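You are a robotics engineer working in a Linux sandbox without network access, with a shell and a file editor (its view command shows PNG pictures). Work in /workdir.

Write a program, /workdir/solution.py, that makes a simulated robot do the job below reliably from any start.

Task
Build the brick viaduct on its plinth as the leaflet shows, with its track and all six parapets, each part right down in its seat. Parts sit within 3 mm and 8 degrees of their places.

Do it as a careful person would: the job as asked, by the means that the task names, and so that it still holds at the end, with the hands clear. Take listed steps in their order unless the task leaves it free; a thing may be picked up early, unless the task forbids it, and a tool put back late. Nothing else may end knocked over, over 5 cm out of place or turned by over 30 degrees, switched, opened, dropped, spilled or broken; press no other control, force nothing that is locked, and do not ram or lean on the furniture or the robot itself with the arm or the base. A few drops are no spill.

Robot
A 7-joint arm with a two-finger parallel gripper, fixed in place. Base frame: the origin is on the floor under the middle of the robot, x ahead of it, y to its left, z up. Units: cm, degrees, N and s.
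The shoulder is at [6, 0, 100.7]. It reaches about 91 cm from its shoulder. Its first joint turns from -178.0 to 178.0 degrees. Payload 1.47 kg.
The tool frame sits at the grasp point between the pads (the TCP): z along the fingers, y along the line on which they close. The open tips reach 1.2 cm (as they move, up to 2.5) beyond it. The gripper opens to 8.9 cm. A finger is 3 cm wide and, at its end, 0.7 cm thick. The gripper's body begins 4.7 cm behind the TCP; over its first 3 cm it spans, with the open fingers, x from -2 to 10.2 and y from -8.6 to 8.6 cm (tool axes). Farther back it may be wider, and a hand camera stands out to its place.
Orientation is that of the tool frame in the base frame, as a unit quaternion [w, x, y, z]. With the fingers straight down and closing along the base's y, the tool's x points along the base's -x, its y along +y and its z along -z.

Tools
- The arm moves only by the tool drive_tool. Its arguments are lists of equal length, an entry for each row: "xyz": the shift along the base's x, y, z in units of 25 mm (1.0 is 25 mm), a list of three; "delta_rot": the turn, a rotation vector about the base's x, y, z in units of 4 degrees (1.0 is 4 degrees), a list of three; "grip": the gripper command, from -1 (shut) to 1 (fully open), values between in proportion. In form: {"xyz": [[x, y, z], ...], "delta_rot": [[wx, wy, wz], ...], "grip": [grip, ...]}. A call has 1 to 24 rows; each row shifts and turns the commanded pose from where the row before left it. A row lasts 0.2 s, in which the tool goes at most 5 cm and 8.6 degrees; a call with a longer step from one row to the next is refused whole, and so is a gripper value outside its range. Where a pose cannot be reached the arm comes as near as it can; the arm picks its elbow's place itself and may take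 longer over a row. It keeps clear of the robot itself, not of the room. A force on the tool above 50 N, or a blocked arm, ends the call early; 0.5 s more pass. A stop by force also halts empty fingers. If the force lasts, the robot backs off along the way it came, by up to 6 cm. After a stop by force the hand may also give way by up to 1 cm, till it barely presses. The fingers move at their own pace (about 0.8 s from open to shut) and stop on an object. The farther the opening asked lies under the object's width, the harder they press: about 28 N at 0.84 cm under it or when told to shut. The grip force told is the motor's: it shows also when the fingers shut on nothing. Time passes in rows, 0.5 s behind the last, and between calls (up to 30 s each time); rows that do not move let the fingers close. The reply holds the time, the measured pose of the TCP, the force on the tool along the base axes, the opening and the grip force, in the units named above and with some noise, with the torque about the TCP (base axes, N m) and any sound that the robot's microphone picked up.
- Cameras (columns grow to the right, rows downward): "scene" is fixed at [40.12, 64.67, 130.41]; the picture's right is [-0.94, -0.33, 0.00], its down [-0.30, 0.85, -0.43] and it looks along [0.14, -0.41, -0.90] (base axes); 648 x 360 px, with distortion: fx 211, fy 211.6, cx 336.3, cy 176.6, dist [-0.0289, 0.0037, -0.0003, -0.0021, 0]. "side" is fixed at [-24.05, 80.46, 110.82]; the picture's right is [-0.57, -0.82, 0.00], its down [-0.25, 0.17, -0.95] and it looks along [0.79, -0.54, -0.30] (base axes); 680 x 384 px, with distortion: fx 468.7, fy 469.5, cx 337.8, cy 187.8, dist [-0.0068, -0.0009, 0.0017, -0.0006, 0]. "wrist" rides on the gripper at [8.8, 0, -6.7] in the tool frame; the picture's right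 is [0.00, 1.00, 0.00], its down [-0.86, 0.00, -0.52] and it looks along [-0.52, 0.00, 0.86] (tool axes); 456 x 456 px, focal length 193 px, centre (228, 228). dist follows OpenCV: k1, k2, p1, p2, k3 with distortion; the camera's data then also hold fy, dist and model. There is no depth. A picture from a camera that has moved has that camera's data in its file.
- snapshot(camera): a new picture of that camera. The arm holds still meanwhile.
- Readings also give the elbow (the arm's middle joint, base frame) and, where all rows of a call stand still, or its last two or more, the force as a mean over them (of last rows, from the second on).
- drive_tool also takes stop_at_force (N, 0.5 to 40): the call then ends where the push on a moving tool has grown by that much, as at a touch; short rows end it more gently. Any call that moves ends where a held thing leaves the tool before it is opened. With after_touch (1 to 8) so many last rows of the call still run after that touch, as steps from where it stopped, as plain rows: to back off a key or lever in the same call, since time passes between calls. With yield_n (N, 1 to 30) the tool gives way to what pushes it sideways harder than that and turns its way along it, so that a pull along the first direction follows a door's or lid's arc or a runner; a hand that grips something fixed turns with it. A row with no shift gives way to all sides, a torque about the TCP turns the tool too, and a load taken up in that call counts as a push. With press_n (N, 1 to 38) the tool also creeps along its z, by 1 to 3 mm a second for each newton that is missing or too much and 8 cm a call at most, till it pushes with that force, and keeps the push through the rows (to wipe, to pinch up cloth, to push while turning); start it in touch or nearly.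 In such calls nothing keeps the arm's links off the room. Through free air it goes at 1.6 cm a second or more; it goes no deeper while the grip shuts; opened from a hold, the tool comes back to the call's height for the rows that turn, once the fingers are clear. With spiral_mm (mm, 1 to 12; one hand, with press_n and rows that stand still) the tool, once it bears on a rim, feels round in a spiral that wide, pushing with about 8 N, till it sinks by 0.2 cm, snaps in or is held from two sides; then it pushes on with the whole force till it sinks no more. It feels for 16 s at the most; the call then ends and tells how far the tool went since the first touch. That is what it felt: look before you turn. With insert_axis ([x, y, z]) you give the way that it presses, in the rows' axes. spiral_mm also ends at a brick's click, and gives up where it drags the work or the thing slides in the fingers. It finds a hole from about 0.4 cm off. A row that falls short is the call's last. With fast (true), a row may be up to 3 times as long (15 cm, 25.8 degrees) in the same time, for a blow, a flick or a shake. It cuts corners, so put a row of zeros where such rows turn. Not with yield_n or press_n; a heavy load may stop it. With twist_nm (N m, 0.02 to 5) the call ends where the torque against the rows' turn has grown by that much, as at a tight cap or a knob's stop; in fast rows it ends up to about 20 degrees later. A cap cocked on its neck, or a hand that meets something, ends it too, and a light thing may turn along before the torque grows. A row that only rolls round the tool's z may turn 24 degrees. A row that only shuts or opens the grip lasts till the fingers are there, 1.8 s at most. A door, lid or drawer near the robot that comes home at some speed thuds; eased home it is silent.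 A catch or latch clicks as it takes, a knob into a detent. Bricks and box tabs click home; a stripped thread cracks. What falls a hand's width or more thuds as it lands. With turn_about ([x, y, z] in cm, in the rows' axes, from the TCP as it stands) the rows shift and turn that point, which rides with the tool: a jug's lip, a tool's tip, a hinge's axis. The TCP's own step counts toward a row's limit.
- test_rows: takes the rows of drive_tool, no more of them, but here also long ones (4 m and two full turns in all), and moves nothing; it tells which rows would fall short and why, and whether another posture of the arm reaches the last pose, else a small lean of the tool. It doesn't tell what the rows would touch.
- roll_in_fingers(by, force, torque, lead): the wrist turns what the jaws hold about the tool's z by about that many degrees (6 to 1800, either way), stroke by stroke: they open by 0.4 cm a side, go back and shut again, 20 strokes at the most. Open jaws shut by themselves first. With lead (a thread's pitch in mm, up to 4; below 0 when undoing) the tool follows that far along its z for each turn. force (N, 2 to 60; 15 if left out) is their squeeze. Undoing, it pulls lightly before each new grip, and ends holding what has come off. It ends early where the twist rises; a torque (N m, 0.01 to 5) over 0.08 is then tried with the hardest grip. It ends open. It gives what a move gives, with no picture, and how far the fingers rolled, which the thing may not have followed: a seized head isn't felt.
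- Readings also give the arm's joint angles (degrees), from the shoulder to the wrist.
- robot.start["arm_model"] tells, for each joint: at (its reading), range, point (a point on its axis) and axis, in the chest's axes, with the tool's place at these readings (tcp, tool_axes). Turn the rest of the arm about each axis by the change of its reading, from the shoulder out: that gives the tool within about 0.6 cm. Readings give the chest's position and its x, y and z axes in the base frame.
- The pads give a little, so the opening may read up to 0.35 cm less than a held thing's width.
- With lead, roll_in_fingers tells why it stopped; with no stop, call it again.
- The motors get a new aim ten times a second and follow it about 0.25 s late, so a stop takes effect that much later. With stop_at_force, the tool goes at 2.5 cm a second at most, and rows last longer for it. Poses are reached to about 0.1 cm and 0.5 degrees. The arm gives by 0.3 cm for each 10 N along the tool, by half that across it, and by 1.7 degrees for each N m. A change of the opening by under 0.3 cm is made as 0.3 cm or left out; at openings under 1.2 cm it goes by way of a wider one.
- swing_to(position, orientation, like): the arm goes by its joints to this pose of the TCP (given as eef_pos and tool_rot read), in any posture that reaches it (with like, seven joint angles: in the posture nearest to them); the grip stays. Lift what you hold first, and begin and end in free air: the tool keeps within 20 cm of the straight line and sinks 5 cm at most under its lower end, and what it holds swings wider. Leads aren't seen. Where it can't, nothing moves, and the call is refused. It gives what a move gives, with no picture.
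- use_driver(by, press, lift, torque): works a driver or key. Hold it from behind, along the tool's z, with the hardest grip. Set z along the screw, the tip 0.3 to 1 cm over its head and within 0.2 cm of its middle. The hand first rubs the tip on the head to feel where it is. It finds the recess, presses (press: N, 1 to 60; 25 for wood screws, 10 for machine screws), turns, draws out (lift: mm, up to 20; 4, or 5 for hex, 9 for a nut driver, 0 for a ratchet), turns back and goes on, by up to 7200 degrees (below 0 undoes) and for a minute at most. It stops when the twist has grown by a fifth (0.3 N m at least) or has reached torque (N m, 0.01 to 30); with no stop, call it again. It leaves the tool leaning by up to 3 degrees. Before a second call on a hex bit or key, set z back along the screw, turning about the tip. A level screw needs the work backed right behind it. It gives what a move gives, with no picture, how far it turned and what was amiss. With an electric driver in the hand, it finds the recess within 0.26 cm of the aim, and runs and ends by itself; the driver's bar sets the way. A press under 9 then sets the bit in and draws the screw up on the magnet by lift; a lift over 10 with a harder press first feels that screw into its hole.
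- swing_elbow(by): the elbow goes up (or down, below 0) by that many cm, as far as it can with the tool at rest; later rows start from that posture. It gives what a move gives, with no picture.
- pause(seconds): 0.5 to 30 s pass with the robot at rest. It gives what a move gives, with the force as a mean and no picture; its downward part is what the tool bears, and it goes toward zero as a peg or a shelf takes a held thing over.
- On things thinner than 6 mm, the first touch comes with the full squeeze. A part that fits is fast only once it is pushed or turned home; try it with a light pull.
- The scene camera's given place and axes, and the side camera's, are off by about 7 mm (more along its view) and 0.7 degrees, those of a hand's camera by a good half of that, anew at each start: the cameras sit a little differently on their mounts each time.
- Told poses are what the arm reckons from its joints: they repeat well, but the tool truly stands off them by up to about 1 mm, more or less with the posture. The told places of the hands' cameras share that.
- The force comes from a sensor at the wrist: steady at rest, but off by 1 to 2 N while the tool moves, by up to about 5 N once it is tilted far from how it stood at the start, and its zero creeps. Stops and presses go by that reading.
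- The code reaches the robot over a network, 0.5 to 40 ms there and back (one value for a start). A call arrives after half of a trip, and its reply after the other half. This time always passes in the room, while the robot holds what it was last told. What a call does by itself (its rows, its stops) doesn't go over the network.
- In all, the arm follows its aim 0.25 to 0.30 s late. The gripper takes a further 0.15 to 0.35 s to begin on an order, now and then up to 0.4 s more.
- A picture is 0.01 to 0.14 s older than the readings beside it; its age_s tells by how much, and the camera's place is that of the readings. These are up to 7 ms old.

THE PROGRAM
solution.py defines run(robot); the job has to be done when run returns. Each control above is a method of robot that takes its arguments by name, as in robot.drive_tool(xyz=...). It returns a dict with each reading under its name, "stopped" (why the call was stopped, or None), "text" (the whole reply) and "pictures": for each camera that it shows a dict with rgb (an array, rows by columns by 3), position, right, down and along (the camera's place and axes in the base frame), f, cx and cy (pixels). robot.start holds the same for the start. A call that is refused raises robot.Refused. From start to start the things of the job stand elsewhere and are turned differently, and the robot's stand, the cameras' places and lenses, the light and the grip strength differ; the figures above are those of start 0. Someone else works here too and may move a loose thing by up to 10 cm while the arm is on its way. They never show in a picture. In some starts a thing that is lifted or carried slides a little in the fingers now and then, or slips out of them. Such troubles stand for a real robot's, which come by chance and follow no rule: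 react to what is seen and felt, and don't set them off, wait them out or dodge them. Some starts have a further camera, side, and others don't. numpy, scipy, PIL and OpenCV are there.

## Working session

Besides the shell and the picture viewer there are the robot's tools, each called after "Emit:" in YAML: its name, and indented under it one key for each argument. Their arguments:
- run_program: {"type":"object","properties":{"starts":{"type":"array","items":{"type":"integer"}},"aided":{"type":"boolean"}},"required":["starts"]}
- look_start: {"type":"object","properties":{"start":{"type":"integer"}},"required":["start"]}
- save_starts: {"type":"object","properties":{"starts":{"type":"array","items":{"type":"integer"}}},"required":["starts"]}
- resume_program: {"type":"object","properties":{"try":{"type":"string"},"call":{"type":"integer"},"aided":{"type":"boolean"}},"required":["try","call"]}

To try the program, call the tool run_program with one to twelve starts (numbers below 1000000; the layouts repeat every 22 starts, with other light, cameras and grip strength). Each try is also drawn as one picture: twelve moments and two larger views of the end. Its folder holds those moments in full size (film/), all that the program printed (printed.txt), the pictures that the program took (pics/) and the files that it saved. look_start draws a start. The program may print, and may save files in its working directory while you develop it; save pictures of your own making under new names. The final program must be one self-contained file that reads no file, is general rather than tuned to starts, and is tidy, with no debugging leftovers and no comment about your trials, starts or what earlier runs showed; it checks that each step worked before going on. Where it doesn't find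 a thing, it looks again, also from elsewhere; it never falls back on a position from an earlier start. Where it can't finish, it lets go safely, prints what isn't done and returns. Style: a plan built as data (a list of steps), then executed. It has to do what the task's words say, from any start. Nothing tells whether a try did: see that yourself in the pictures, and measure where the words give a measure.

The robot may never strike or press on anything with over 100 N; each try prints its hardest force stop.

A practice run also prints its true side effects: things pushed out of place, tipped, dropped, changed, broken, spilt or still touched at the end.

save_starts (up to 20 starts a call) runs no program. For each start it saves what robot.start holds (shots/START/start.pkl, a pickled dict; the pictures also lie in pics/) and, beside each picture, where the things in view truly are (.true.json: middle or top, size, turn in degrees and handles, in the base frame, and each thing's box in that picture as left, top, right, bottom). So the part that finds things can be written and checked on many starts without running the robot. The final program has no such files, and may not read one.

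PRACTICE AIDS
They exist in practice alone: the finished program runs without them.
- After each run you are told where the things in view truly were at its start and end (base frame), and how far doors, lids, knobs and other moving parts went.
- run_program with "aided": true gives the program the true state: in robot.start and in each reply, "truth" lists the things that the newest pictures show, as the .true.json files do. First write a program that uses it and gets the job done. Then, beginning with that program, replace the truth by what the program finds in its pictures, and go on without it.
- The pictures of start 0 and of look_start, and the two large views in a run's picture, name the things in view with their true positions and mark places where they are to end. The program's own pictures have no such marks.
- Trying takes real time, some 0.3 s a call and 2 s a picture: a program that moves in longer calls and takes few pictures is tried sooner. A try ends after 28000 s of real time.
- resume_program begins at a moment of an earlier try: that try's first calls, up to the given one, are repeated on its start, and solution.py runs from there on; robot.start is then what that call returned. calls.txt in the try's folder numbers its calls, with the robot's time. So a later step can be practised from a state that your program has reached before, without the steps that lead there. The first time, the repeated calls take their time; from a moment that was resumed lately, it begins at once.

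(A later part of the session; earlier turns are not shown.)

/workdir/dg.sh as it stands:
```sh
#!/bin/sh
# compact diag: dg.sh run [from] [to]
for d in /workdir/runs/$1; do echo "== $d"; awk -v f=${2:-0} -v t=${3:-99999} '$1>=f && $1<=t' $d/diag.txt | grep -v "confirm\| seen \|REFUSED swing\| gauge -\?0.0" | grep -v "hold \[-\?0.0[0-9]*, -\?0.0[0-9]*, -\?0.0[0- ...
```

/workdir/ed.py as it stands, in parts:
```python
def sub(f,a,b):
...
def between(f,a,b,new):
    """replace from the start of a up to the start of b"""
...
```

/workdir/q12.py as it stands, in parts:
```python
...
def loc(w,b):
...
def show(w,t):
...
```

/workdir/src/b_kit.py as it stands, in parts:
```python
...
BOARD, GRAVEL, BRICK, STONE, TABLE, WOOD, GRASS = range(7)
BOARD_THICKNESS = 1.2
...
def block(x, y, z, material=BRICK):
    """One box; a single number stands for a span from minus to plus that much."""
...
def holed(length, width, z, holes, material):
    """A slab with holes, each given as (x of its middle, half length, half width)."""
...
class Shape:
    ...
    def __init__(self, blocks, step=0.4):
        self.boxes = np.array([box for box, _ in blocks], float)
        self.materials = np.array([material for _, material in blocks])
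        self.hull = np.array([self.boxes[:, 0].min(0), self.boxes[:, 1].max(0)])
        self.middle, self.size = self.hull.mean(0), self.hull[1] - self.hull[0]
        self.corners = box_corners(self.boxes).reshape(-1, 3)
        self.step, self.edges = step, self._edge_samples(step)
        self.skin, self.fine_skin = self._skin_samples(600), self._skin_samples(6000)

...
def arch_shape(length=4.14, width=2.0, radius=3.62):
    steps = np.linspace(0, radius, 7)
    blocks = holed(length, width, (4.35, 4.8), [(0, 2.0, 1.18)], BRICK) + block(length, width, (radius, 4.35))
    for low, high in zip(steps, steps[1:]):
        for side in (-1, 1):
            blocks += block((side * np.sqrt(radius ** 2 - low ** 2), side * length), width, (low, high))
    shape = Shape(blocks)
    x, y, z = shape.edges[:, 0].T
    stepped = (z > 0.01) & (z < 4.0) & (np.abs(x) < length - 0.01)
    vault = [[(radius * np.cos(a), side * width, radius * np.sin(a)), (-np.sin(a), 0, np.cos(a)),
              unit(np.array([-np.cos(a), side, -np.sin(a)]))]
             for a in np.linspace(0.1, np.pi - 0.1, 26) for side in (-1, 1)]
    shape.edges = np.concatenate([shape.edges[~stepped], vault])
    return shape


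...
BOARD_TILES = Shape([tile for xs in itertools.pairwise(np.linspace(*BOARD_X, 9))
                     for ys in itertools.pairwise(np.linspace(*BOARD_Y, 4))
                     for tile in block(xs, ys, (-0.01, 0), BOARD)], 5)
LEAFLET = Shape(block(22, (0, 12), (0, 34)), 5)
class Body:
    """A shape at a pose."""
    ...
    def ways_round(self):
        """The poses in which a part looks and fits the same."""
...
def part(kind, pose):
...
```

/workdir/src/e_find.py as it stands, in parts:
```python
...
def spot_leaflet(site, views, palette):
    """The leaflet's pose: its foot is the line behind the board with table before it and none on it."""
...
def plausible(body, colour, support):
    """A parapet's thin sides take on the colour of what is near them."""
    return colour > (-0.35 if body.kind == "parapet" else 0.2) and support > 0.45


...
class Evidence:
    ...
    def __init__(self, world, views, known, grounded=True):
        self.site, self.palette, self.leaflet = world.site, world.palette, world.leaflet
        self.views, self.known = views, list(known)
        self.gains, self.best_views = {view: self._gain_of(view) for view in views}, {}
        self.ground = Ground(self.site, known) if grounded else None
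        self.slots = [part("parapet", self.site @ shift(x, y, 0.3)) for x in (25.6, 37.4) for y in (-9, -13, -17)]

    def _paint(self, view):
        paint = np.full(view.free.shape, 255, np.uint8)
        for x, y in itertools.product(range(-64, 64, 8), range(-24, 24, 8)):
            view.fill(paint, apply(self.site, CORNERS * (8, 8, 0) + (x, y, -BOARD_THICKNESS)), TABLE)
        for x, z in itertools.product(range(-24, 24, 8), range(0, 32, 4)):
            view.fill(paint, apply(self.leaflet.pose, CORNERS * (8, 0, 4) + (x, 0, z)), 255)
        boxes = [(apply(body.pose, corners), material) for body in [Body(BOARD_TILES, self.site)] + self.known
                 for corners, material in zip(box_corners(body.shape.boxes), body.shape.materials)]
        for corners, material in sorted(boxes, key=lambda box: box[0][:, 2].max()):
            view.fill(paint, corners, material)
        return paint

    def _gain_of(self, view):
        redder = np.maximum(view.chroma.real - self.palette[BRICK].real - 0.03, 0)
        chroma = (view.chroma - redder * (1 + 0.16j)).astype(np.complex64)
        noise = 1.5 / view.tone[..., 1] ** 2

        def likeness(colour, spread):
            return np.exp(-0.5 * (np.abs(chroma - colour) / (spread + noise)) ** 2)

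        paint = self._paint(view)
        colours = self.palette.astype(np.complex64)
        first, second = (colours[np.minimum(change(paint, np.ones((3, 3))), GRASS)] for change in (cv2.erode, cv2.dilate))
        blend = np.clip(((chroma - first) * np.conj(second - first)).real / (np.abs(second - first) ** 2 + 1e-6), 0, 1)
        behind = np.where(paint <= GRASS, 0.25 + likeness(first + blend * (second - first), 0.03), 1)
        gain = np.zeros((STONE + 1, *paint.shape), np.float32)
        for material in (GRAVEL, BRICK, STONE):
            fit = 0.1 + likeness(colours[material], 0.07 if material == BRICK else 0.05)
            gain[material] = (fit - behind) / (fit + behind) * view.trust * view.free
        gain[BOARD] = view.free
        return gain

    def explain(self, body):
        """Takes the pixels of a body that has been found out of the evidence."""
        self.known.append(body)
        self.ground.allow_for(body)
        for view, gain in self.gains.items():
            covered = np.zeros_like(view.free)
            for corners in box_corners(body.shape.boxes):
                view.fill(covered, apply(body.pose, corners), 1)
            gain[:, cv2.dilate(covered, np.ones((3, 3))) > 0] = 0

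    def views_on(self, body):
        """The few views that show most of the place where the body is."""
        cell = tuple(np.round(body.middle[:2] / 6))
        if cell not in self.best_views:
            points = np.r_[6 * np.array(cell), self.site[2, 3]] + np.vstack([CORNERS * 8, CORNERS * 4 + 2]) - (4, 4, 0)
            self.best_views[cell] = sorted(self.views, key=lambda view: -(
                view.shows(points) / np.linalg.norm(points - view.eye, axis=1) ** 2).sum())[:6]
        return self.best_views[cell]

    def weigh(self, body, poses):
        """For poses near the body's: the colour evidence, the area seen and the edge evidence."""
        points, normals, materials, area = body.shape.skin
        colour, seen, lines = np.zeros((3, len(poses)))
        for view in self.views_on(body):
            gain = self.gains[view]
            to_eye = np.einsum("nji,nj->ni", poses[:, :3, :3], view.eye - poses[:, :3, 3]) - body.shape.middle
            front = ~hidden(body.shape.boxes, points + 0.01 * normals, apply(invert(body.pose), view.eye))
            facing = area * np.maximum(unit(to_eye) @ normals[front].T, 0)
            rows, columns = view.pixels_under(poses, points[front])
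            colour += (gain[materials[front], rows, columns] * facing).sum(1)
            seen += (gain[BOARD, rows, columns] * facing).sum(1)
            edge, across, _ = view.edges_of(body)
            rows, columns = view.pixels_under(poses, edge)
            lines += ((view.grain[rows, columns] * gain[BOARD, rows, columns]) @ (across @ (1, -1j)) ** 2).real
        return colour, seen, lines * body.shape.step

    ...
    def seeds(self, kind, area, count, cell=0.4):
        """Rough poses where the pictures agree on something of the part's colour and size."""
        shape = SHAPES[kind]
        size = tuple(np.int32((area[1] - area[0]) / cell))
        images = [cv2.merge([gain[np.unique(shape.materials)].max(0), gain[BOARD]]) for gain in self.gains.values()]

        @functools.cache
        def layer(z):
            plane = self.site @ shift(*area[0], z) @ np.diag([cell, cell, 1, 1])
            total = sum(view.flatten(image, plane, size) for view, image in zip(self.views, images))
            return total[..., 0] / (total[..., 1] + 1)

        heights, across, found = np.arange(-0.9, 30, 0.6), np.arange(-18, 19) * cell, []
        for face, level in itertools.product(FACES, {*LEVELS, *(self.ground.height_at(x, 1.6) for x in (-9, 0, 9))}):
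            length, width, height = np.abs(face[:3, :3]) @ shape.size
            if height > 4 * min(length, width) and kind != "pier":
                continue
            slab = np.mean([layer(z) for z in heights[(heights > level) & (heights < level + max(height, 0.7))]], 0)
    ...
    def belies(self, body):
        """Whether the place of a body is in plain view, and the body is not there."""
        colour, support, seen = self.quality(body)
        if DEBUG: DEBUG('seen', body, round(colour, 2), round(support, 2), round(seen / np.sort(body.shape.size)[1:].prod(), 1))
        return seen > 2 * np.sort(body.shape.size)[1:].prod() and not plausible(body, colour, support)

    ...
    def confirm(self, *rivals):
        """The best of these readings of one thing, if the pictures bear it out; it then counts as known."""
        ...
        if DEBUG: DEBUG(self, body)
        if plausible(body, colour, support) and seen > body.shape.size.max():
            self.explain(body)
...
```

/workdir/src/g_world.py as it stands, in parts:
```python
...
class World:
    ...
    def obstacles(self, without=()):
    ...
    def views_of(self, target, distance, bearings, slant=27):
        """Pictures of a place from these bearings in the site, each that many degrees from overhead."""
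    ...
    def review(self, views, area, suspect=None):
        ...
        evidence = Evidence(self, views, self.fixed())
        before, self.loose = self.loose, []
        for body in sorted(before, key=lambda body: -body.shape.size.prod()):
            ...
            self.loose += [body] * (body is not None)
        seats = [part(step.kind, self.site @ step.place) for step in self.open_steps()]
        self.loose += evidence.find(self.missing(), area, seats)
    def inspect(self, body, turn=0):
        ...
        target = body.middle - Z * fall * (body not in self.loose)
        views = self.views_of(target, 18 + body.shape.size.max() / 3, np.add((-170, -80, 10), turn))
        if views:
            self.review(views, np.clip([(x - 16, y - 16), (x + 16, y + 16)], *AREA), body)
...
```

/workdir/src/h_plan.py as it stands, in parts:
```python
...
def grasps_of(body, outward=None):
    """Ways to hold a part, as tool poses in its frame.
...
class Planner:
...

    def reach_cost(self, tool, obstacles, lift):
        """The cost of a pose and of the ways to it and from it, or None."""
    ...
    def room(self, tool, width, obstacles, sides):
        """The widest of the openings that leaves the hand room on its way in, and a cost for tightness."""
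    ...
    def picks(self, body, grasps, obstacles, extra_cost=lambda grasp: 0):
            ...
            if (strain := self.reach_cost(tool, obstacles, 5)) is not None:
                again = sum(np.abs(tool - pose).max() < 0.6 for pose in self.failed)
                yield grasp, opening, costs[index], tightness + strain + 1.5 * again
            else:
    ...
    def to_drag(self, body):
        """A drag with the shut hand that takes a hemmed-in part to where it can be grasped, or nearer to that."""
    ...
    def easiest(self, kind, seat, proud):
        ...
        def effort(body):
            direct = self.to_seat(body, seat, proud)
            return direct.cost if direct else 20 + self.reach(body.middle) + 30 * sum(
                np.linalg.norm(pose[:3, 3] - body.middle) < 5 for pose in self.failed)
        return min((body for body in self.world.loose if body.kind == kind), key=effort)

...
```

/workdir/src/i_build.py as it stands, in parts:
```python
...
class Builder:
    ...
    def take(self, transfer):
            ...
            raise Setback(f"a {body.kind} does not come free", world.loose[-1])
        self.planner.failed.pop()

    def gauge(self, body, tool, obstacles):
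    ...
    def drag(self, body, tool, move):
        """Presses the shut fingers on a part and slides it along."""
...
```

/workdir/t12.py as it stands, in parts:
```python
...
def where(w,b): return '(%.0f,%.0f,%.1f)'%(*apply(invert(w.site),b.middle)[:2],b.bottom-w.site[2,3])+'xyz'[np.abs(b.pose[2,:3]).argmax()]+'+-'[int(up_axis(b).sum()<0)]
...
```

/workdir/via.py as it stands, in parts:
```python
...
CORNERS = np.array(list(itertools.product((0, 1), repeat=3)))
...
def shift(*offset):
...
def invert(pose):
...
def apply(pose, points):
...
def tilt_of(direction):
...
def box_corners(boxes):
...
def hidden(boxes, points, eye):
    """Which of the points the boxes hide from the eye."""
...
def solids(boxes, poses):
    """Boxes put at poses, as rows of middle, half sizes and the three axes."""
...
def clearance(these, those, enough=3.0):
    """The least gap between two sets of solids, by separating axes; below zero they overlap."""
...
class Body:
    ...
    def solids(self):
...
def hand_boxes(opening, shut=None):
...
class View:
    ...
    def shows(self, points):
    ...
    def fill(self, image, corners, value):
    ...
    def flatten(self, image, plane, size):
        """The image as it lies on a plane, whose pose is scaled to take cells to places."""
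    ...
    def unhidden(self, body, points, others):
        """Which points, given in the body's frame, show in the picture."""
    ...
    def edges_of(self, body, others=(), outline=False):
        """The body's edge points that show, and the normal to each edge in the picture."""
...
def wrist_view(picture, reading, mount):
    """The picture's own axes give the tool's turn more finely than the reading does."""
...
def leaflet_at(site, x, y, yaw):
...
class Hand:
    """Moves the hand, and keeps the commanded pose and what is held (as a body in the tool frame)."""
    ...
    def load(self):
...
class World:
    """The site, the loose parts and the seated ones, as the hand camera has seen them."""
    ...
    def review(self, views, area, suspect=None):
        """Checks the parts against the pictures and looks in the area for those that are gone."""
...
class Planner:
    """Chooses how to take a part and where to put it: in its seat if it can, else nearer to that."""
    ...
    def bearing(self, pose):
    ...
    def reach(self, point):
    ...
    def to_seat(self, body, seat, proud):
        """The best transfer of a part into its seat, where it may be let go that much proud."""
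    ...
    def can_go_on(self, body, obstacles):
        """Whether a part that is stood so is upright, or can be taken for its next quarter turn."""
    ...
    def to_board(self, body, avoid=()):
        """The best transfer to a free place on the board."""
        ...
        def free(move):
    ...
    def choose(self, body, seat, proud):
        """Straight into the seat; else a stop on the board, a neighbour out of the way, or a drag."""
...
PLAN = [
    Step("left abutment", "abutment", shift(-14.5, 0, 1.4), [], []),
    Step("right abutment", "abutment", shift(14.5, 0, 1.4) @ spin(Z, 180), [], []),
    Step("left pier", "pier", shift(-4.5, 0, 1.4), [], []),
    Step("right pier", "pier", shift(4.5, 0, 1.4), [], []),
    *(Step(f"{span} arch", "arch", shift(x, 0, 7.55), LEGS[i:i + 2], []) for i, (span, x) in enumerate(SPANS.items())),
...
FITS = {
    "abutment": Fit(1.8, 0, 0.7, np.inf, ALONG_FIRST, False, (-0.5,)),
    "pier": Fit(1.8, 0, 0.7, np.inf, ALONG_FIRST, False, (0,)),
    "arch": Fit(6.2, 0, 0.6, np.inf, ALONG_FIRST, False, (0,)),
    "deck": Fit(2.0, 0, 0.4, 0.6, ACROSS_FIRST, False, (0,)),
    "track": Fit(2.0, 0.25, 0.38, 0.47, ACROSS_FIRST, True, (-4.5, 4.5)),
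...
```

View /workdir/v/m.png

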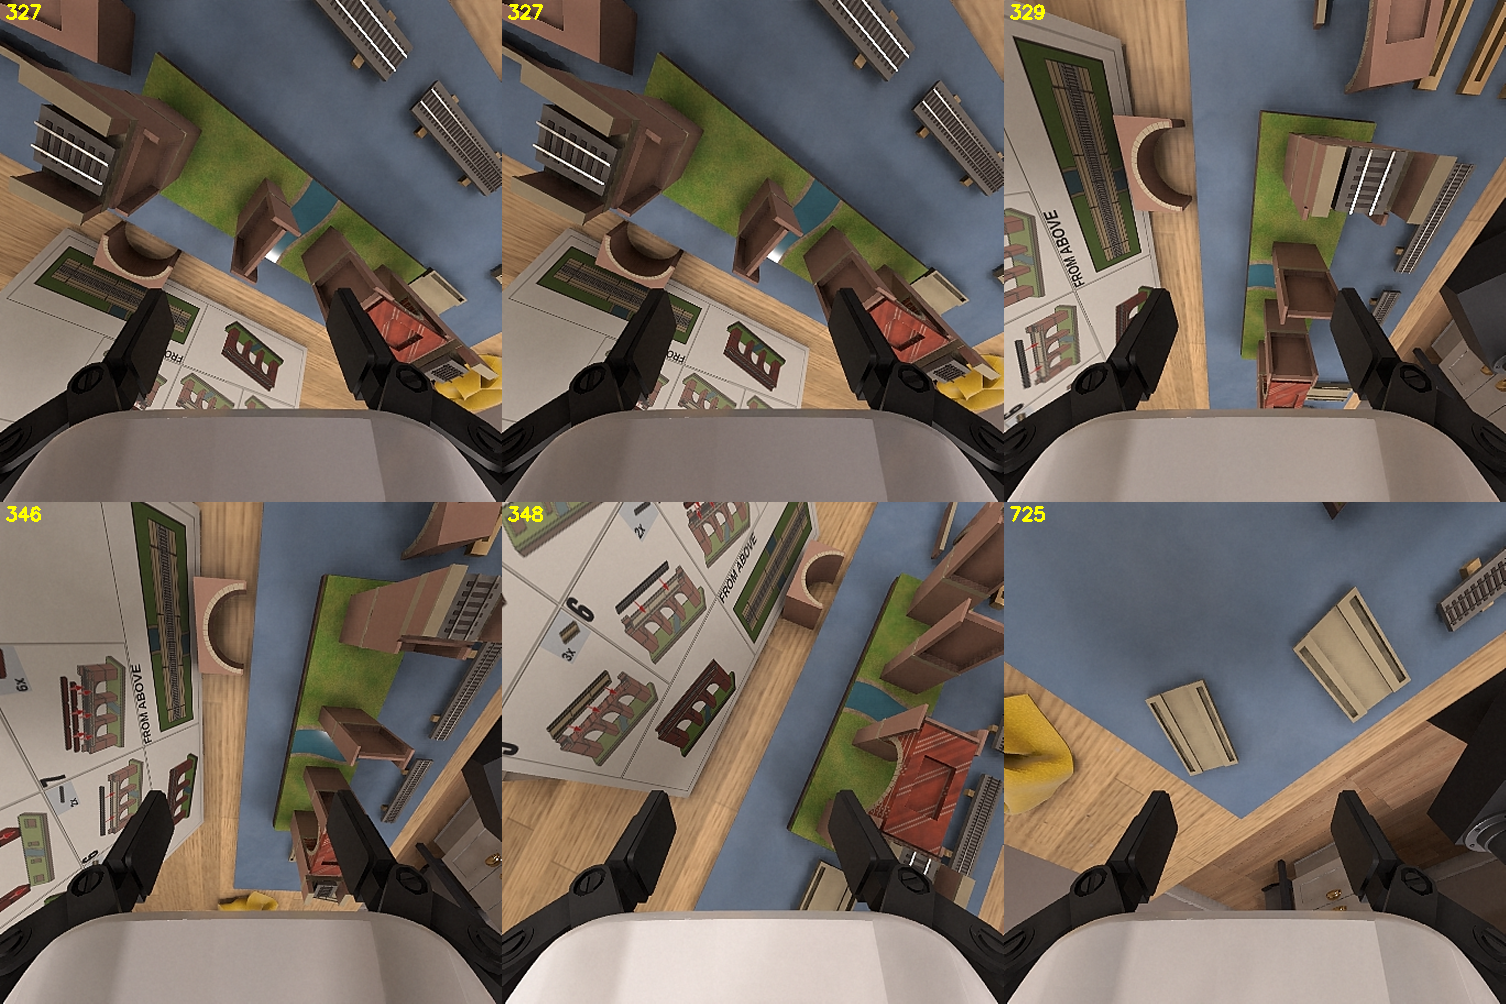

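```bash
cd /workdir; cat > reg.py <<'E'
"""replay every recorded review; reg.py tag runs..  -> m/reg_tag_run.pkl ; prints differences from the record"""
from q12 import *
import glob,os
def one(run):
    st,plans,rev=pickle.load(open(f'runs/{run}/states.pkl','rb')); start,log=rr.load(run); out={}; L=None; T=time.time()
    for n,call in enumerate(sorted(rev)):
        s=rev[call]; r=R(); r.start=st; w=World(Hand(r),PLAN); w.site,w.mount,w.palette=s['site'],s['mount'],s['palette']
        w.loose=[part(k,p) for k,p in s['loose']]; w.seated={n:part(k,p) for n,(k,p) in s['seated'].items()}
        if (run,call) in SKIP or call>UPTO.get(run,1e9): continue
        V=[]
        for i in s['views']:
            j=i-1
            while isinstance(log[j][2],str) or log[j][0]=='snapshot': j-=1
            V.append(wrist_view(rr.pic(log[i][2]),log[j][2],w.mount))
        if L is None: L=Body(LEAFLET,spot_leaflet(w.site,V,w.palette))
        w.leaflet=L; sus=s['suspect'] and next((b for b in w.loose if np.allclose(b.pose,s['suspect'][1])),None)
        w.review(V,s['area'],sus); old=[part(k,p) for k,p in s.get('after',[])]
        same=lambda a,b:a.kind==b.kind and min(map(a.distance,b.ways_round()))<0.6
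        plus=[loc(w,b) for b in w.loose if not any(same(b,o) for o in old)]; minus=[loc(w,o) for o in old if not any(same(o,b) for b in w.loose)]
        if plus or minus or w.doubted: print(run[:3]+run[9:],call,len(V),'+',*plus,'-',*minus,*(['doubt',w.doubted] if w.doubted else []),flush=True)
    print('==',run,len(rev),'%.0fs'%(time.time()-T),flush=True)
SKIP=set(); UPTO={'024_start119':270,'024_start110':400,'025_start5':380}
for run in sys.argv[1:]: one(run)
E
python - <<'E'
from ed import *
between('e_find.py','    def _paint(self, view):','    def explain(self','''    def _paint(self, view):
        """The material that each pixel should show, and the height of the top of the box that it belongs to."""
        paint, tops = np.full(view.free.shape, 255, np.uint8), np.zeros_like(view.free)
        for x, y in itertools.product(range(-64, 64, 8), range(-24, 24, 8)):
            view.fill(paint, apply(self.site, CORNERS * (8, 8, 0) + (x, y, -BOARD_THICKNESS)), TABLE)
        for x, z in itertools.product(range(-24, 24, 8), range(0, 32, 4)):
            view.fill(paint, apply(self.leaflet.pose, CORNERS * (8, 0, 4) + (x, 0, z)), 255)
        boxes = [(apply(body.pose, corners), material) for body in [Body(BOARD_TILES, self.site)] + self.known
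                 for corners, material in zip(box_corners(body.shape.boxes), body.shape.materials)]
        for corners, material in sorted(boxes, key=lambda box: box[0][:, 2].max()):
            view.fill(paint, corners, material)
            view.fill(tops, corners, max(corners[:, 2].max() - self.site[2, 3], 0))
        return paint, tops

    def _gain_of(self, view):
        redder = np.maximum(view.chroma.real - self.palette[BRICK].real - 0.03, 0)
        chroma = (view.chroma - redder * (1 + 0.16j)).astype(np.complex64)
        noise = 1.5 / view.tone[..., 1] ** 2

        def likeness(colour, spread):
            return np.exp(-0.5 * (np.abs(chroma - colour) / (spread + noise)) ** 2)

        paint, self.tops[view] = self._paint(view)
        colours = self.palette.astype(np.complex64)
        first, second = (colours[np.minimum(change(paint, np.ones((3, 3))), GRASS)] for change in (cv2.erode, cv2.dilate))
        blend = np.clip(((chroma - first) * np.conj(second - first)).real / (np.abs(second - first) ** 2 + 1e-6), 0, 1)
        behind = np.where(paint <= GRASS, 0.25 + likeness(first + blend * (second - first), 0.03),
                          0.5 + 0.7 * likeness(colours[GRAVEL], 0.05))
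        gain = np.zeros((STONE + 1, *paint.shape), np.float32)
        for material in (GRAVEL, BRICK, STONE):
            fit = 0.1 + likeness(colours[material], 0.07 if material == BRICK else 0.05)
            gain[material] = (fit - behind) / (fit + behind) * view.trust * view.free
        gain[BOARD] = view.free
        return gain

''')
sub('e_find.py','''        self.views, self.known = views, list(known)
        self.gains, self.best_views = {view: self._gain_of(view) for view in views}, {}
''','''        self.views, self.known, self.tops, self.best_views = views, list(known), {}, {}
        self.gains = {view: self._gain_of(view) for view in views}
''')
between('e_find.py','''            points = np.r_[6 * np.array(cell)''','''        return self.best_views[cell]''','''            points = np.r_[6 * np.array(cell), self.site[2, 3]] + np.vstack([CORNERS * 8, CORNERS * 4 + 2]) - (4, 4, 0)
            skin = body.shape.skin[0] + 0.01 * body.shape.skin[1]
            self.best_views[cell] = sorted(self.views, key=lambda view: -(
                view.shows(points) / np.linalg.norm(points - view.eye, axis=1) ** 2
            ).sum() * (0.1 + view.unhidden(body, skin[::4], self.known).mean()))[:6]
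''')
sub('e_find.py','''            front = ~hidden(body.shape.boxes, points + 0.01 * normals, apply(invert(body.pose), view.eye))
''','''            front = view.unhidden(body, points + 0.01 * normals, self.known)
''')
sub('e_find.py','edge, across, _ = view.edges_of(body)','edge, across, _ = view.edges_of(body, self.known)')
between('e_find.py','''        images = [cv2.merge(''','''        heights, across, found''','''        images = [np.dstack([gain[np.unique(shape.materials)].max(0), gain[BOARD], self.tops[view]])
                  for view, gain in self.gains.items()]

        @functools.cache
        def layer(z):
            plane = self.site @ shift(*area[0], z) @ np.diag([cell, cell, 1, 1])
            flats = (view.flatten(image, plane, size) for view, image in zip(self.views, images))
            total = sum(flat[..., :2] * (flat[..., 2:] < max(z, 0) + 1.5) for flat in flats)
            return total[..., 0] / (total[..., 1] + 1)

''')
sub('e_find.py','and seen > body.shape.size.max():','and seen > 0.8 * body.shape.face:')
sub('e_find.py','''round(seen / np.sort(body.shape.size)[1:].prod(), 1))''','''round(seen / body.shape.face, 1))''')
sub('e_find.py','''seen > 2 * np.sort(body.shape.size)[1:].prod() and''','''seen > 2 * body.shape.face and''')
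sub('b_kit.py','''        self.corners = box_corners(self.boxes).reshape(-1, 3)
''','''        self.corners, self.face = box_corners(self.boxes).reshape(-1, 3), self.size.prod() / self.size.min()
''')
sub('b_kit.py','''    steps = np.linspace(0, radius, 7)
    blocks = holed(length, width, (4.35, 4.8), [(0, 2.0, 1.18)], BRICK) + block(length, width, (radius, 4.35))
''','''    steps = radius * np.sin(np.radians(np.linspace(0, 65, 7)))
    blocks = holed(length, width, (4.35, 4.8), [(0, 2.0, 1.18)], BRICK) + block(length, width, (steps[-1], 4.35))
''')
E
sh mk.sh; (python reg.py 025_start11 025_start5 025_start7 024_start110 024_start119 > o1.txt 2>&1 & python reg.py 025_start16 024_start111 024_start123 018_start19 021_start24 > o2.txt 2>&1; wait); cat o1.txt o2.txt
```

```text
02511 329 3 + arc(12.51,14.76,1.20 y2 t0) -
02511 360 14 + arc(12.48,14.85,0.80 y1 t90) -
02511 377 8 + arc(12.49,14.86,0.80 y1 t90) -
02511 448 14 + arc(12.49,14.85,0.80 y2 t90) -
02511 465 8 + arc(12.51,14.86,0.80 y1 t90) -
02511 503 14 + arc(12.49,14.86,0.80 y1 t90) -
02511 522 8 + dec(-24.22,-2.60,0.60 y-2 t0) -
02511 662 3 + - doubt {'middle arch'}
02511 901 3 + - doubt {'right deck'}
02511 1113 3 + par(37.42,-17.37,1.66 y0 t20) - par(37.46,-17.05,1.20 y-0 t3)
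== 025_start11 35 146s
== 025_start5 26 92s
== 025_start7 9 78s
024110 371 3 + tra(-8.04,15.67,-0.80 y-3 t0) -
024110 395 12 + tra(-7.97,15.41,-0.80 y-3 t0) -
== 024_start110 20 95s
024119 266 3 + dec(-4.72,-0.80,13.07 y172 t1) - doubt {'left arch', 'middle arch'}
== 024_start119 33 74s
02516 44 17 + tra(8.49,-15.53,1.10 y-0 t0) - tra(8.52,-15.50,0.91 y-0 t178)
== 025_start16 21 159s
024111 38 15 + par(44.76,-3.21,-0.09 y34 t93) - par(44.76,-3.24,-0.09 y33 t94)
== 024_start111 12 73s
== 024_start123 7 66s
01819 539 3 + - par(46.11,-3.05,-0.93 y145 t77)
01819 579 3 + par(46.44,-4.29,-0.72 y137 t62) - par(46.68,-4.52,-0.14 y142 t112)
== 018_start19 23 138s
== 021_start24 6 59s
```

```bash
cd /workdir; python q12.py 025_start11 329 1113; python q12.py 018_start19 539 579; grep -n "^ *\(539\|579\|5[3-9][0-9]\) " runs/018_start19/diag.txt | grep -v seen | cut -c1-150 | head -20; grep  "^11[01][0-9] " runs/025_start11/diag.txt | grep -v seen | cut -c1-150
```

```text
   confirm arc(12.51,14.76,1.20 y2 t0) [  0.2    0.52 111.88]
   confirm arc(12.50,14.84,0.80 y2 t90) [  0.2    0.78 107.27]
025_start11 329 missing [] doubt set() ['arc(12.50,14.84,0.80 y2 t90)'] 2s
  plan arc(12.50,14.84,0.80 y2 t90) -> arc(-36.00,0.50,2.00 y-43 t90) cost 15.1 w5.3 o6.0 t7 sq0
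   confirm par(37.46,-17.05,1.20 y-0 t3) [ 0.3   0.94 20.94]
025_start11 1113 missing [] doubt set() ['par(37.46,-17.05,1.20 y-0 t3)'] 0s
  plan par(37.46,-17.05,1.20 y-0 t3) -> seat cost 2.0 w0.6 o2.4 t2 sq1
   confirm par(45.98,-3.33,-0.10 y145 t82) [ 0.81  0.44 43.29]
   confirm par(46.59,-3.46,-0.91 y142 t90) [ 0.78  0.46 44.38]
018_start19 539 missing [] doubt set() ['par(46.59,-3.46,-0.91 y142 t90)'] 2s
  plan par(46.59,-3.46,-0.91 y142 t90) drag [  3.1 -11.6] t38
   confirm par(50.22,-14.70,-0.35 y151 t180) [-0.97  0.28 26.  ]
   confirm par(46.40,-4.26,-0.70 y137 t60) [ 0.74  0.52 40.16]
018_start19 579 missing [] doubt set() ['par(46.40,-4.26,-0.70 y137 t60)'] 2s
  plan par(46.40,-4.26,-0.70 y137 t60) drag [  3.5 -13. ] t38
175: 539  822    confirm par(46.11,-3.05,-0.93 y145 t77) [0.86, 0.62, 43.32] e[0.08,0.25,-0.62] t95
176: 539  822 PLAN near right parapet par(46.11,-3.05,-0.93 y145 t77) drag [3.5, -13.0] t38
184: 556  857    confirm par(49.60,-16.09,-0.91 y146 t90) [-0.99, 0.27, 43.96] 
185: 556  857    confirm par(46.39,-3.86,0.01 y144 t118) [0.57, 0.56, 43.04] e[0.36,-0.28,0.32] t95
193: 562  864    confirm par(46.10,-3.61,-0.36 y143 t86) [0.86, 0.57, 44.51] e[0.07,-0.03,-0.05] t95
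194: 562  864 PLAN near right parapet par(46.10,-3.61,-0.36 y143 t86) drag [3.5, -13.0] t38
202: 579  903    confirm par(49.12,-15.79,-0.35 y144 t180) [-0.97, 0.27, 24.12] 
203: 579  903    confirm par(46.68,-4.52,-0.14 y142 t112) [0.59, 0.57, 43.08] e[0.37,-0.23,0.17] t95
211: 585  910    confirm par(46.29,-4.19,-0.55 y143 t89) [0.9, 0.61, 42.89] e[-0.02,0.1,-0.23] t95
212: 585  910 PLAN near right parapet par(46.29,-4.19,-0.55 y143 t89) drag [3.5, -13.0] t38
1105 1706   judge par(-9.05,-2.24,13.60 y0 t0) 0 [-0.04, -0.03] e[-0.06,0.05,-0.04] t0
1113 1721    confirm par(37.46,-17.05,1.20 y-0 t3) [0.27, 0.94, 21.95] e[0.0,0.05,-0.04] t0
1113 1721 PLAN near middle parapet par(37.46,-17.05,1.20 y-0 t3) seat cost 2.0 w0.6 o2.4 t3>0 sq1
1116 1728   sight [0.0, 0.02, -0.0] 0.86 e[-0.01,0.07,-0.04] t0
```

```bash
cd /workdir; cat > q16.py <<'E'
"""replay a recorded plan: q16.py run call"""
from q12 import *
def plan(run,call):
    st,plans,rev=pickle.load(open(f'runs/{run}/states.pkl','rb')); s=plans[call]
    r=R(); r.start=st; w=World(Hand(r),PLAN); w.site,w.mount,w.palette=s['site'],s['mount'],s['palette']; w.leaflet=Body(LEAFLET,s.get('leaflet',leaflet_at(w.site,0,14,0)))
    w.loose=[part(k,p) for k,p in s['loose']]; w.seated={n:part(k,p) for n,(k,p) in s['seated'].items()}
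    b=next(b for b in w.loose if np.allclose(b.pose,s['body'][1])); step=next(p for p in PLAN if p.name==s['step']); return w,b,step
if __name__=='__main__':
  for c in sys.argv[2:]:
    w,b,step=plan(sys.argv[1],int(c)); P=Planner(w); print(step.name,[loc(w,o) for o in w.loose if np.linalg.norm(o.middle-b.middle)<15])
    print(' ->',show(w,P.choose(b,w.site@step.place,FITS[step.kind].proud)))
E
python q16.py 025_start11 725; ./dg.sh 025_start11 700 775;
```

```text
left deck ['dec(-36.21,-8.18,0.60 y63 t0)', 'dec(-36.21,-8.15,0.60 y63 t0)']
 -> None
== /workdir/runs/025_start11
 703 1073 DROP deck 0.13
 703 1073 !! a deck has left the fingers
 712 1088 P dec(-30.5,-14.03,0.60 y90 t0) seat cost 2.1 w5.6 o7.4 t10>10 sq1
 715 1093 sight [0.11,-0.08,0.0] 0.1 
 715 1093 !! a deck is not where it was
 725 1106 P dec(-36.2,-8.18,0.60 y63 t0) None
 725 1106 !! the deck can be neither grasped nor pushed
 732 1124 P dec(-36.2,-8.17,0.60 y63 t0) None
 732 1124 !! the deck can be neither grasped nor pushed
 739 1136 P dec(-36.2,-8.14,0.60 y63 t0) None
 739 1136 !! the deck can be neither grasped nor pushed
 746 1147 P dec(-36.2,-8.15,0.60 y63 t0) None
 746 1147 !! the deck can be neither grasped nor pushed
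 753 1158 P dec(-36.1,-8.12,0.60 y63 t0) seat cost 1.8 w5.6 o7.4 t0>0 sq1
 769 1182 insert [0,0] gap 0.51 seat [-0.01,0.02]
 774 1188 insert [0,1] gap 0.02 seat [-0.03,0.04]
```

```bash
cd /workdir; python - <<'E'
from ed import *
between('g_world.py','        before, self.loose = self.loose, []','        seats = [part','''        before, self.loose = sorted(self.loose, key=lambda body: -body.shape.size.prod()), []
        for body in before:
            if body is not suspect and not evidence.belies(body):
                evidence.explain(body)
                self.loose.append(body)
        self.loose += filter(None, [evidence.confirm(body) for body in before if body not in self.loose])
''')
sub('e_find.py','''    return colour > (-0.35 if body.kind == "parapet" else 0.2) and support > 0.45
''','''    return support > 0.45 and colour > (-0.35 if body.kind == "parapet" else 0.2 if support < 0.65 else 0)
''')
E
sh mk.sh; cat > q17.py <<'E'
from q16 import *
for c in sys.argv[2:]:
    w,b,step=plan(sys.argv[1],int(c)); P=Planner(w); ob=P.obstacles(b); l=invert(w.site)@b.pose
    print(c,loc(w,b),'up',l[:3,2].round(2),'can_go_on',P.can_go_on(b,ob),'bearing',(P.bearing(b.pose)@w.site[:3,:3]).round(2),round(P.reach(b.middle)),[loc(w,o) for o in w.loose if 0<np.linalg.norm(o.middle-b.middle)<20])
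    print('   ',show(w,P.to_seat(b,w.site@step.place,0)),show(w,P.to_board(b)))
E
python q17.py 025_start16 473 499 525 890 914 938; grep "^ *\(48[0-9]\|49[0-9]\|80[0-9]\|81[0-9]\|9[012][0-9]\) " runs/025_start16/diag.txt | grep -v seen | cut -c1-140
```

```text
473 dec(-25.58,-9.28,0.60 y124 t180) up [ 0.  0. -1.] can_go_on False bearing [-0.44  0.9   0.  ] 46 ['tra(-8.47,-15.47,1.10 y-0 t0)']
    None dec(-25.58,-9.28,0.60 y124 t180) -> dec(-33.00,-7.00,4.46 y-120 t90) cost 5.5 w5.6 o7.4 t19 sq1
499 dec(-32.97,-6.98,4.46 y-141 t90) up [0.87 0.5  0.  ] can_go_on True bearing [-0.55  0.84  0.  ] 51 []
    None dec(-32.97,-6.98,4.46 y-141 t90) -> dec(-33.00,-7.00,4.46 y54 t90) cost 11.7 w5.6 o7.4 t0 sq1
525 dec(-32.98,-7.01,4.46 y130 t90) up [-0.27 -0.96  0.  ] can_go_on True bearing [-0.53  0.85  0.  ] 51 []
    dec(-32.98,-7.01,4.46 y130 t90) -> seat cost 5.5 w5.6 o7.4 t57 sq1 dec(-32.98,-7.01,4.46 y130 t90) -> dec(-33.00,-7.00,0.60 y-30 t0) cost 5.1 w5.6 o7.4 t45 sq1
890 par(-32.78,-6.98,4.39 y86 t90) up [-0.91  0.42 -0.  ] can_go_on False bearing [-0.53  0.85  0.  ] 51 []
    None par(-32.78,-6.98,4.39 y86 t90) -> par(-33.00,-7.00,4.39 y-109 t90) cost 11.4 w0.6 o2.4 t0 sq1
914 par(-32.97,-7.11,4.39 y-150 t90) up [-0.22  0.98  0.  ] can_go_on False bearing [-0.55  0.84  0.  ] 51 []
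    None par(-32.97,-7.11,4.39 y-150 t90) -> par(-33.00,-7.00,4.39 y75 t90) cost 11.2 w0.6 o2.4 t0 sq1
938 par(-32.94,-6.93,4.39 y-82 t90) up [ 0.77 -0.64 -0.  ] can_go_on True bearing [-0.54  0.84  0.  ] 51 []
    par(-32.94,-6.93,4.39 y-82 t90) -> seat cost 6.9 w0.6 o2.4 t58 sq1 par(-32.94,-6.93,4.39 y-82 t90) -> par(-33.00,-7.00,0.85 y-90 t0) cost 4.6 w0.6 o2.4 t46 sq1
 483  751   hold [-0.03, -0.01, -0.03] [-0.0, -0.1, -0.1] [0.93, 0.41, 0.83, 0.57, 0.7] e[-0.02,-0.17,-0.01] t180
 487  758   hold [0.02, 0.01, 0.02] [-0.1, 0.5, -0.1] [1.01, 0.83, 0.91, 0.62, 0.67] e[-0.08,-0.01,-0.03] t90
 490  764 stand dec(-32.99,-7.00,4.45 y-145 t90) -0.02
 499  782    confirm dec(-32.97,-6.98,4.46 y-141 t90) [0.66, 0.67, 66.16] e[-0.03,-0.03,-0.05] t90
 499  782 PLAN right deck dec(-32.97,-6.98,4.46 y-141 t90) dec(-33.00,-7.00,4.46 y174 t90) cost 11.6 w5.6 o7.4 t0>0 sq1
 801 1205   hold [-0.15, 0.01, 0.23] [-0.0, 0.1, -0.0] [0.73, 0.43, 0.62, 0.74, 0.56] e[-0.04,0.02,-0.18] t90
 804 1210 stand par(-32.98,-6.94,4.22 y-127 t90) -0.19
 814 1231    confirm par(-32.78,-6.98,4.39 y86 t90) [0.18, 0.56, 20.32] e[0.09,-0.1,-0.03] t90
 900 1355   hold [-0.07, -0.0, -0.0] [0.1, -0.1, 0.1] [0.93, 0.65, 0.7, 0.75, 0.83, 0.9] e[0.08,-0.13,-0.03] t90
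 902 1358   hold [-0.01, -0.01, 0.0] [0.0, -0.0, 0.1] [0.99, 0.66, 0.74, 0.78, 0.89, 0.93] e[-0.06,0.06,-0.02] t90
 905 1364 stand par(-33.03,-6.97,4.40 y115 t90) 0.01
 914 1378    confirm par(-32.97,-7.11,4.39 y-150 t90) [0.38, 0.57, 18.06] e[-0.09,-0.09,-0.03] t90
 914 1378 PLAN near right parapet par(-32.97,-7.11,4.39 y-150 t90) par(-33.00,-7.00,4.39 y75 t90) cost 11.3 w0.6 o2.4 t0>0 sq1
 918 1387   sight [0.01, 0.03, 0.0] 0.71 e[-0.11,-0.06,-0.02] t90
 924 1394   hold [-0.07, -0.01, -0.0] [0.0, -0.1, 0.0] [1.04, 0.84, 0.92, 0.94, 0.94, 0.87] e[-0.09,-0.14,-0.09] t90
 926 1397   hold [-0.02, -0.0, 0.0] [0.0, -0.0, 0.0] [0.87, 0.75, 0.75, 0.77, 0.77, 0.78] e[-0.14,0.02,-0.06] t90
 929 1403 stand par(-33.04,-7.00,4.38 y-112 t90) -0.01
```

```bash
cd /workdir; python - <<'E'
from ed import *
sub('g_world.py','''        views = self.views_of(target, 18 + body.shape.size.max() / 3, np.add((-170, -80, 10), turn))
''','''        views = self.views_of(target, 18 + body.shape.size.max() / 3, np.add((-170, -80, 10, 100), turn), slant=32)
''')
sub('h_plan.py','''                again = sum(np.abs(tool - pose).max() < 0.6 for pose in self.failed)
''','''                again = sum(abs(tool[:3, 1] @ pose[:3, 1]) ** 4 * (1 + (np.abs(tool - pose).max() < 0.6)) / 2
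                            for pose in self.failures_at(body))
''')
sub('h_plan.py','''tightness + strain + 1.5 * again''','''tightness + strain + 2.5 * again''')
sub('h_plan.py','''    def reach_cost(self, tool, obstacles, lift):''','''    def failures_at(self, body):
        return [pose for pose in self.failed if np.linalg.norm(pose[:3, 3] - body.middle) < body.shape.size.max() / 2 + 2]

    def reach_cost(self, tool, obstacles, lift):''')
sub('h_plan.py','''            return direct.cost if direct else 20 + self.reach(body.middle) + 30 * sum(
                np.linalg.norm(pose[:3, 3] - body.middle) < 5 for pose in self.failed)
''','''            return direct.cost if direct else 20 + self.reach(body.middle) + 30 * len(self.failures_at(body))
''')
sub('h_plan.py','''        direct = self.to_seat(body, seat, proud)
        if direct and direct.cost < 6:
''','''        if len(self.failures_at(body)) % 4 == 3 and (drag := self.to_drag(body)):
            self.failed.append(drag.tool)
            return drag
        direct = self.to_seat(body, seat, proud)
        if direct and direct.cost < 6:
''')
sub('i_build.py','''        self.planner.failed.pop()
''','''        self.planner.forget(transfer.body)
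''')
sub('h_plan.py','''    def reach_cost(self, tool, obstacles, lift):''','''    def forget(self, body):
        here = self.failures_at(body)
        self.failed = [pose for pose in self.failed if not any(pose is other for other in here)]

    def reach_cost(self, tool, obstacles, lift):''')
E
sh mk.sh; python q16.py 025_start5 339; python q17.py 025_start11 569; python - <<'E'
from q16 import *
w,b,step=plan('025_start16',499); P=Planner(w); ob=P.obstacles(b)
gs=[g for g in grasps_of(b) if abs(g.pose[1,1])>0.9 and g.pose[2,2]<-0.3]
from collections import Counter
C=Counter()
for g in gs:
    tool=b.pose@g.pose; k=(round(tilt_of(-tool[:3,2])),round(tool[2,0],1))
    o=P.room(tool,g.width,ob,(0.9,0.6,0.35))[0]; r=P.reach_cost(tool,ob,5); own=clearance(solids(hand_boxes(g.width+0.4),tool),b.solids())>0.1
    C[k,bool(o),r is not None,bool(own)]+=1
for k in sorted(C): print(k,C[k])
E
```

```text
right arch ['arc(-20.36,7.82,3.17 y152 t90)']
 -> arc(-20.36,7.82,3.17 y152 t90) -> arc(-36.00,0.50,4.14 y60 t90) cost 6.4 w1.5 o3.3 t37 sq1
569 arc(-33.25,5.60,2.00 y-66 t90) up [ 0.91  0.41 -0.  ] can_go_on True bearing [-0.59  0.81  0.  ] 68 ['dec(-30.52,-14.03,0.60 y90 t0)', 'dec(-41.53,-12.02,0.60 y74 t0)', 'dec(-24.20,-2.63,0.60 y-2 t0)']
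    None arc(-33.25,5.60,2.00 y-66 t90) -> arc(-36.00,0.50,4.14 y60 t90) cost 5.7 w1.5 o3.3 t31 sq1
((20, np.float64(-0.3)), True, True, True) 20
((20, np.float64(0.3)), True, True, True) 20
((32, np.float64(-0.5)), True, True, True) 20
((32, np.float64(0.5)), True, True, True) 20
((44, np.float64(-0.7)), False, True, True) 20
((44, np.float64(0.7)), True, True, True) 20
((46, np.float64(-0.7)), False, True, True) 15
((46, np.float64(0.7)), False, True, True) 12
((46, np.float64(0.7)), True, True, True) 3
((58, np.float64(-0.8)), False, False, True) 6
((58, np.float64(-0.8)), False, True, True) 9
((58, np.float64(0.8)), False, False, True) 6
((58, np.float64(0.8)), False, True, True) 9
((70, np.float64(-0.9)), False, False, True) 12
((70, np.float64(-0.9)), False, True, True) 3
((70, np.float64(0.9)), False, False, True) 12
((70, np.float64(0.9)), False, True, True) 3
```

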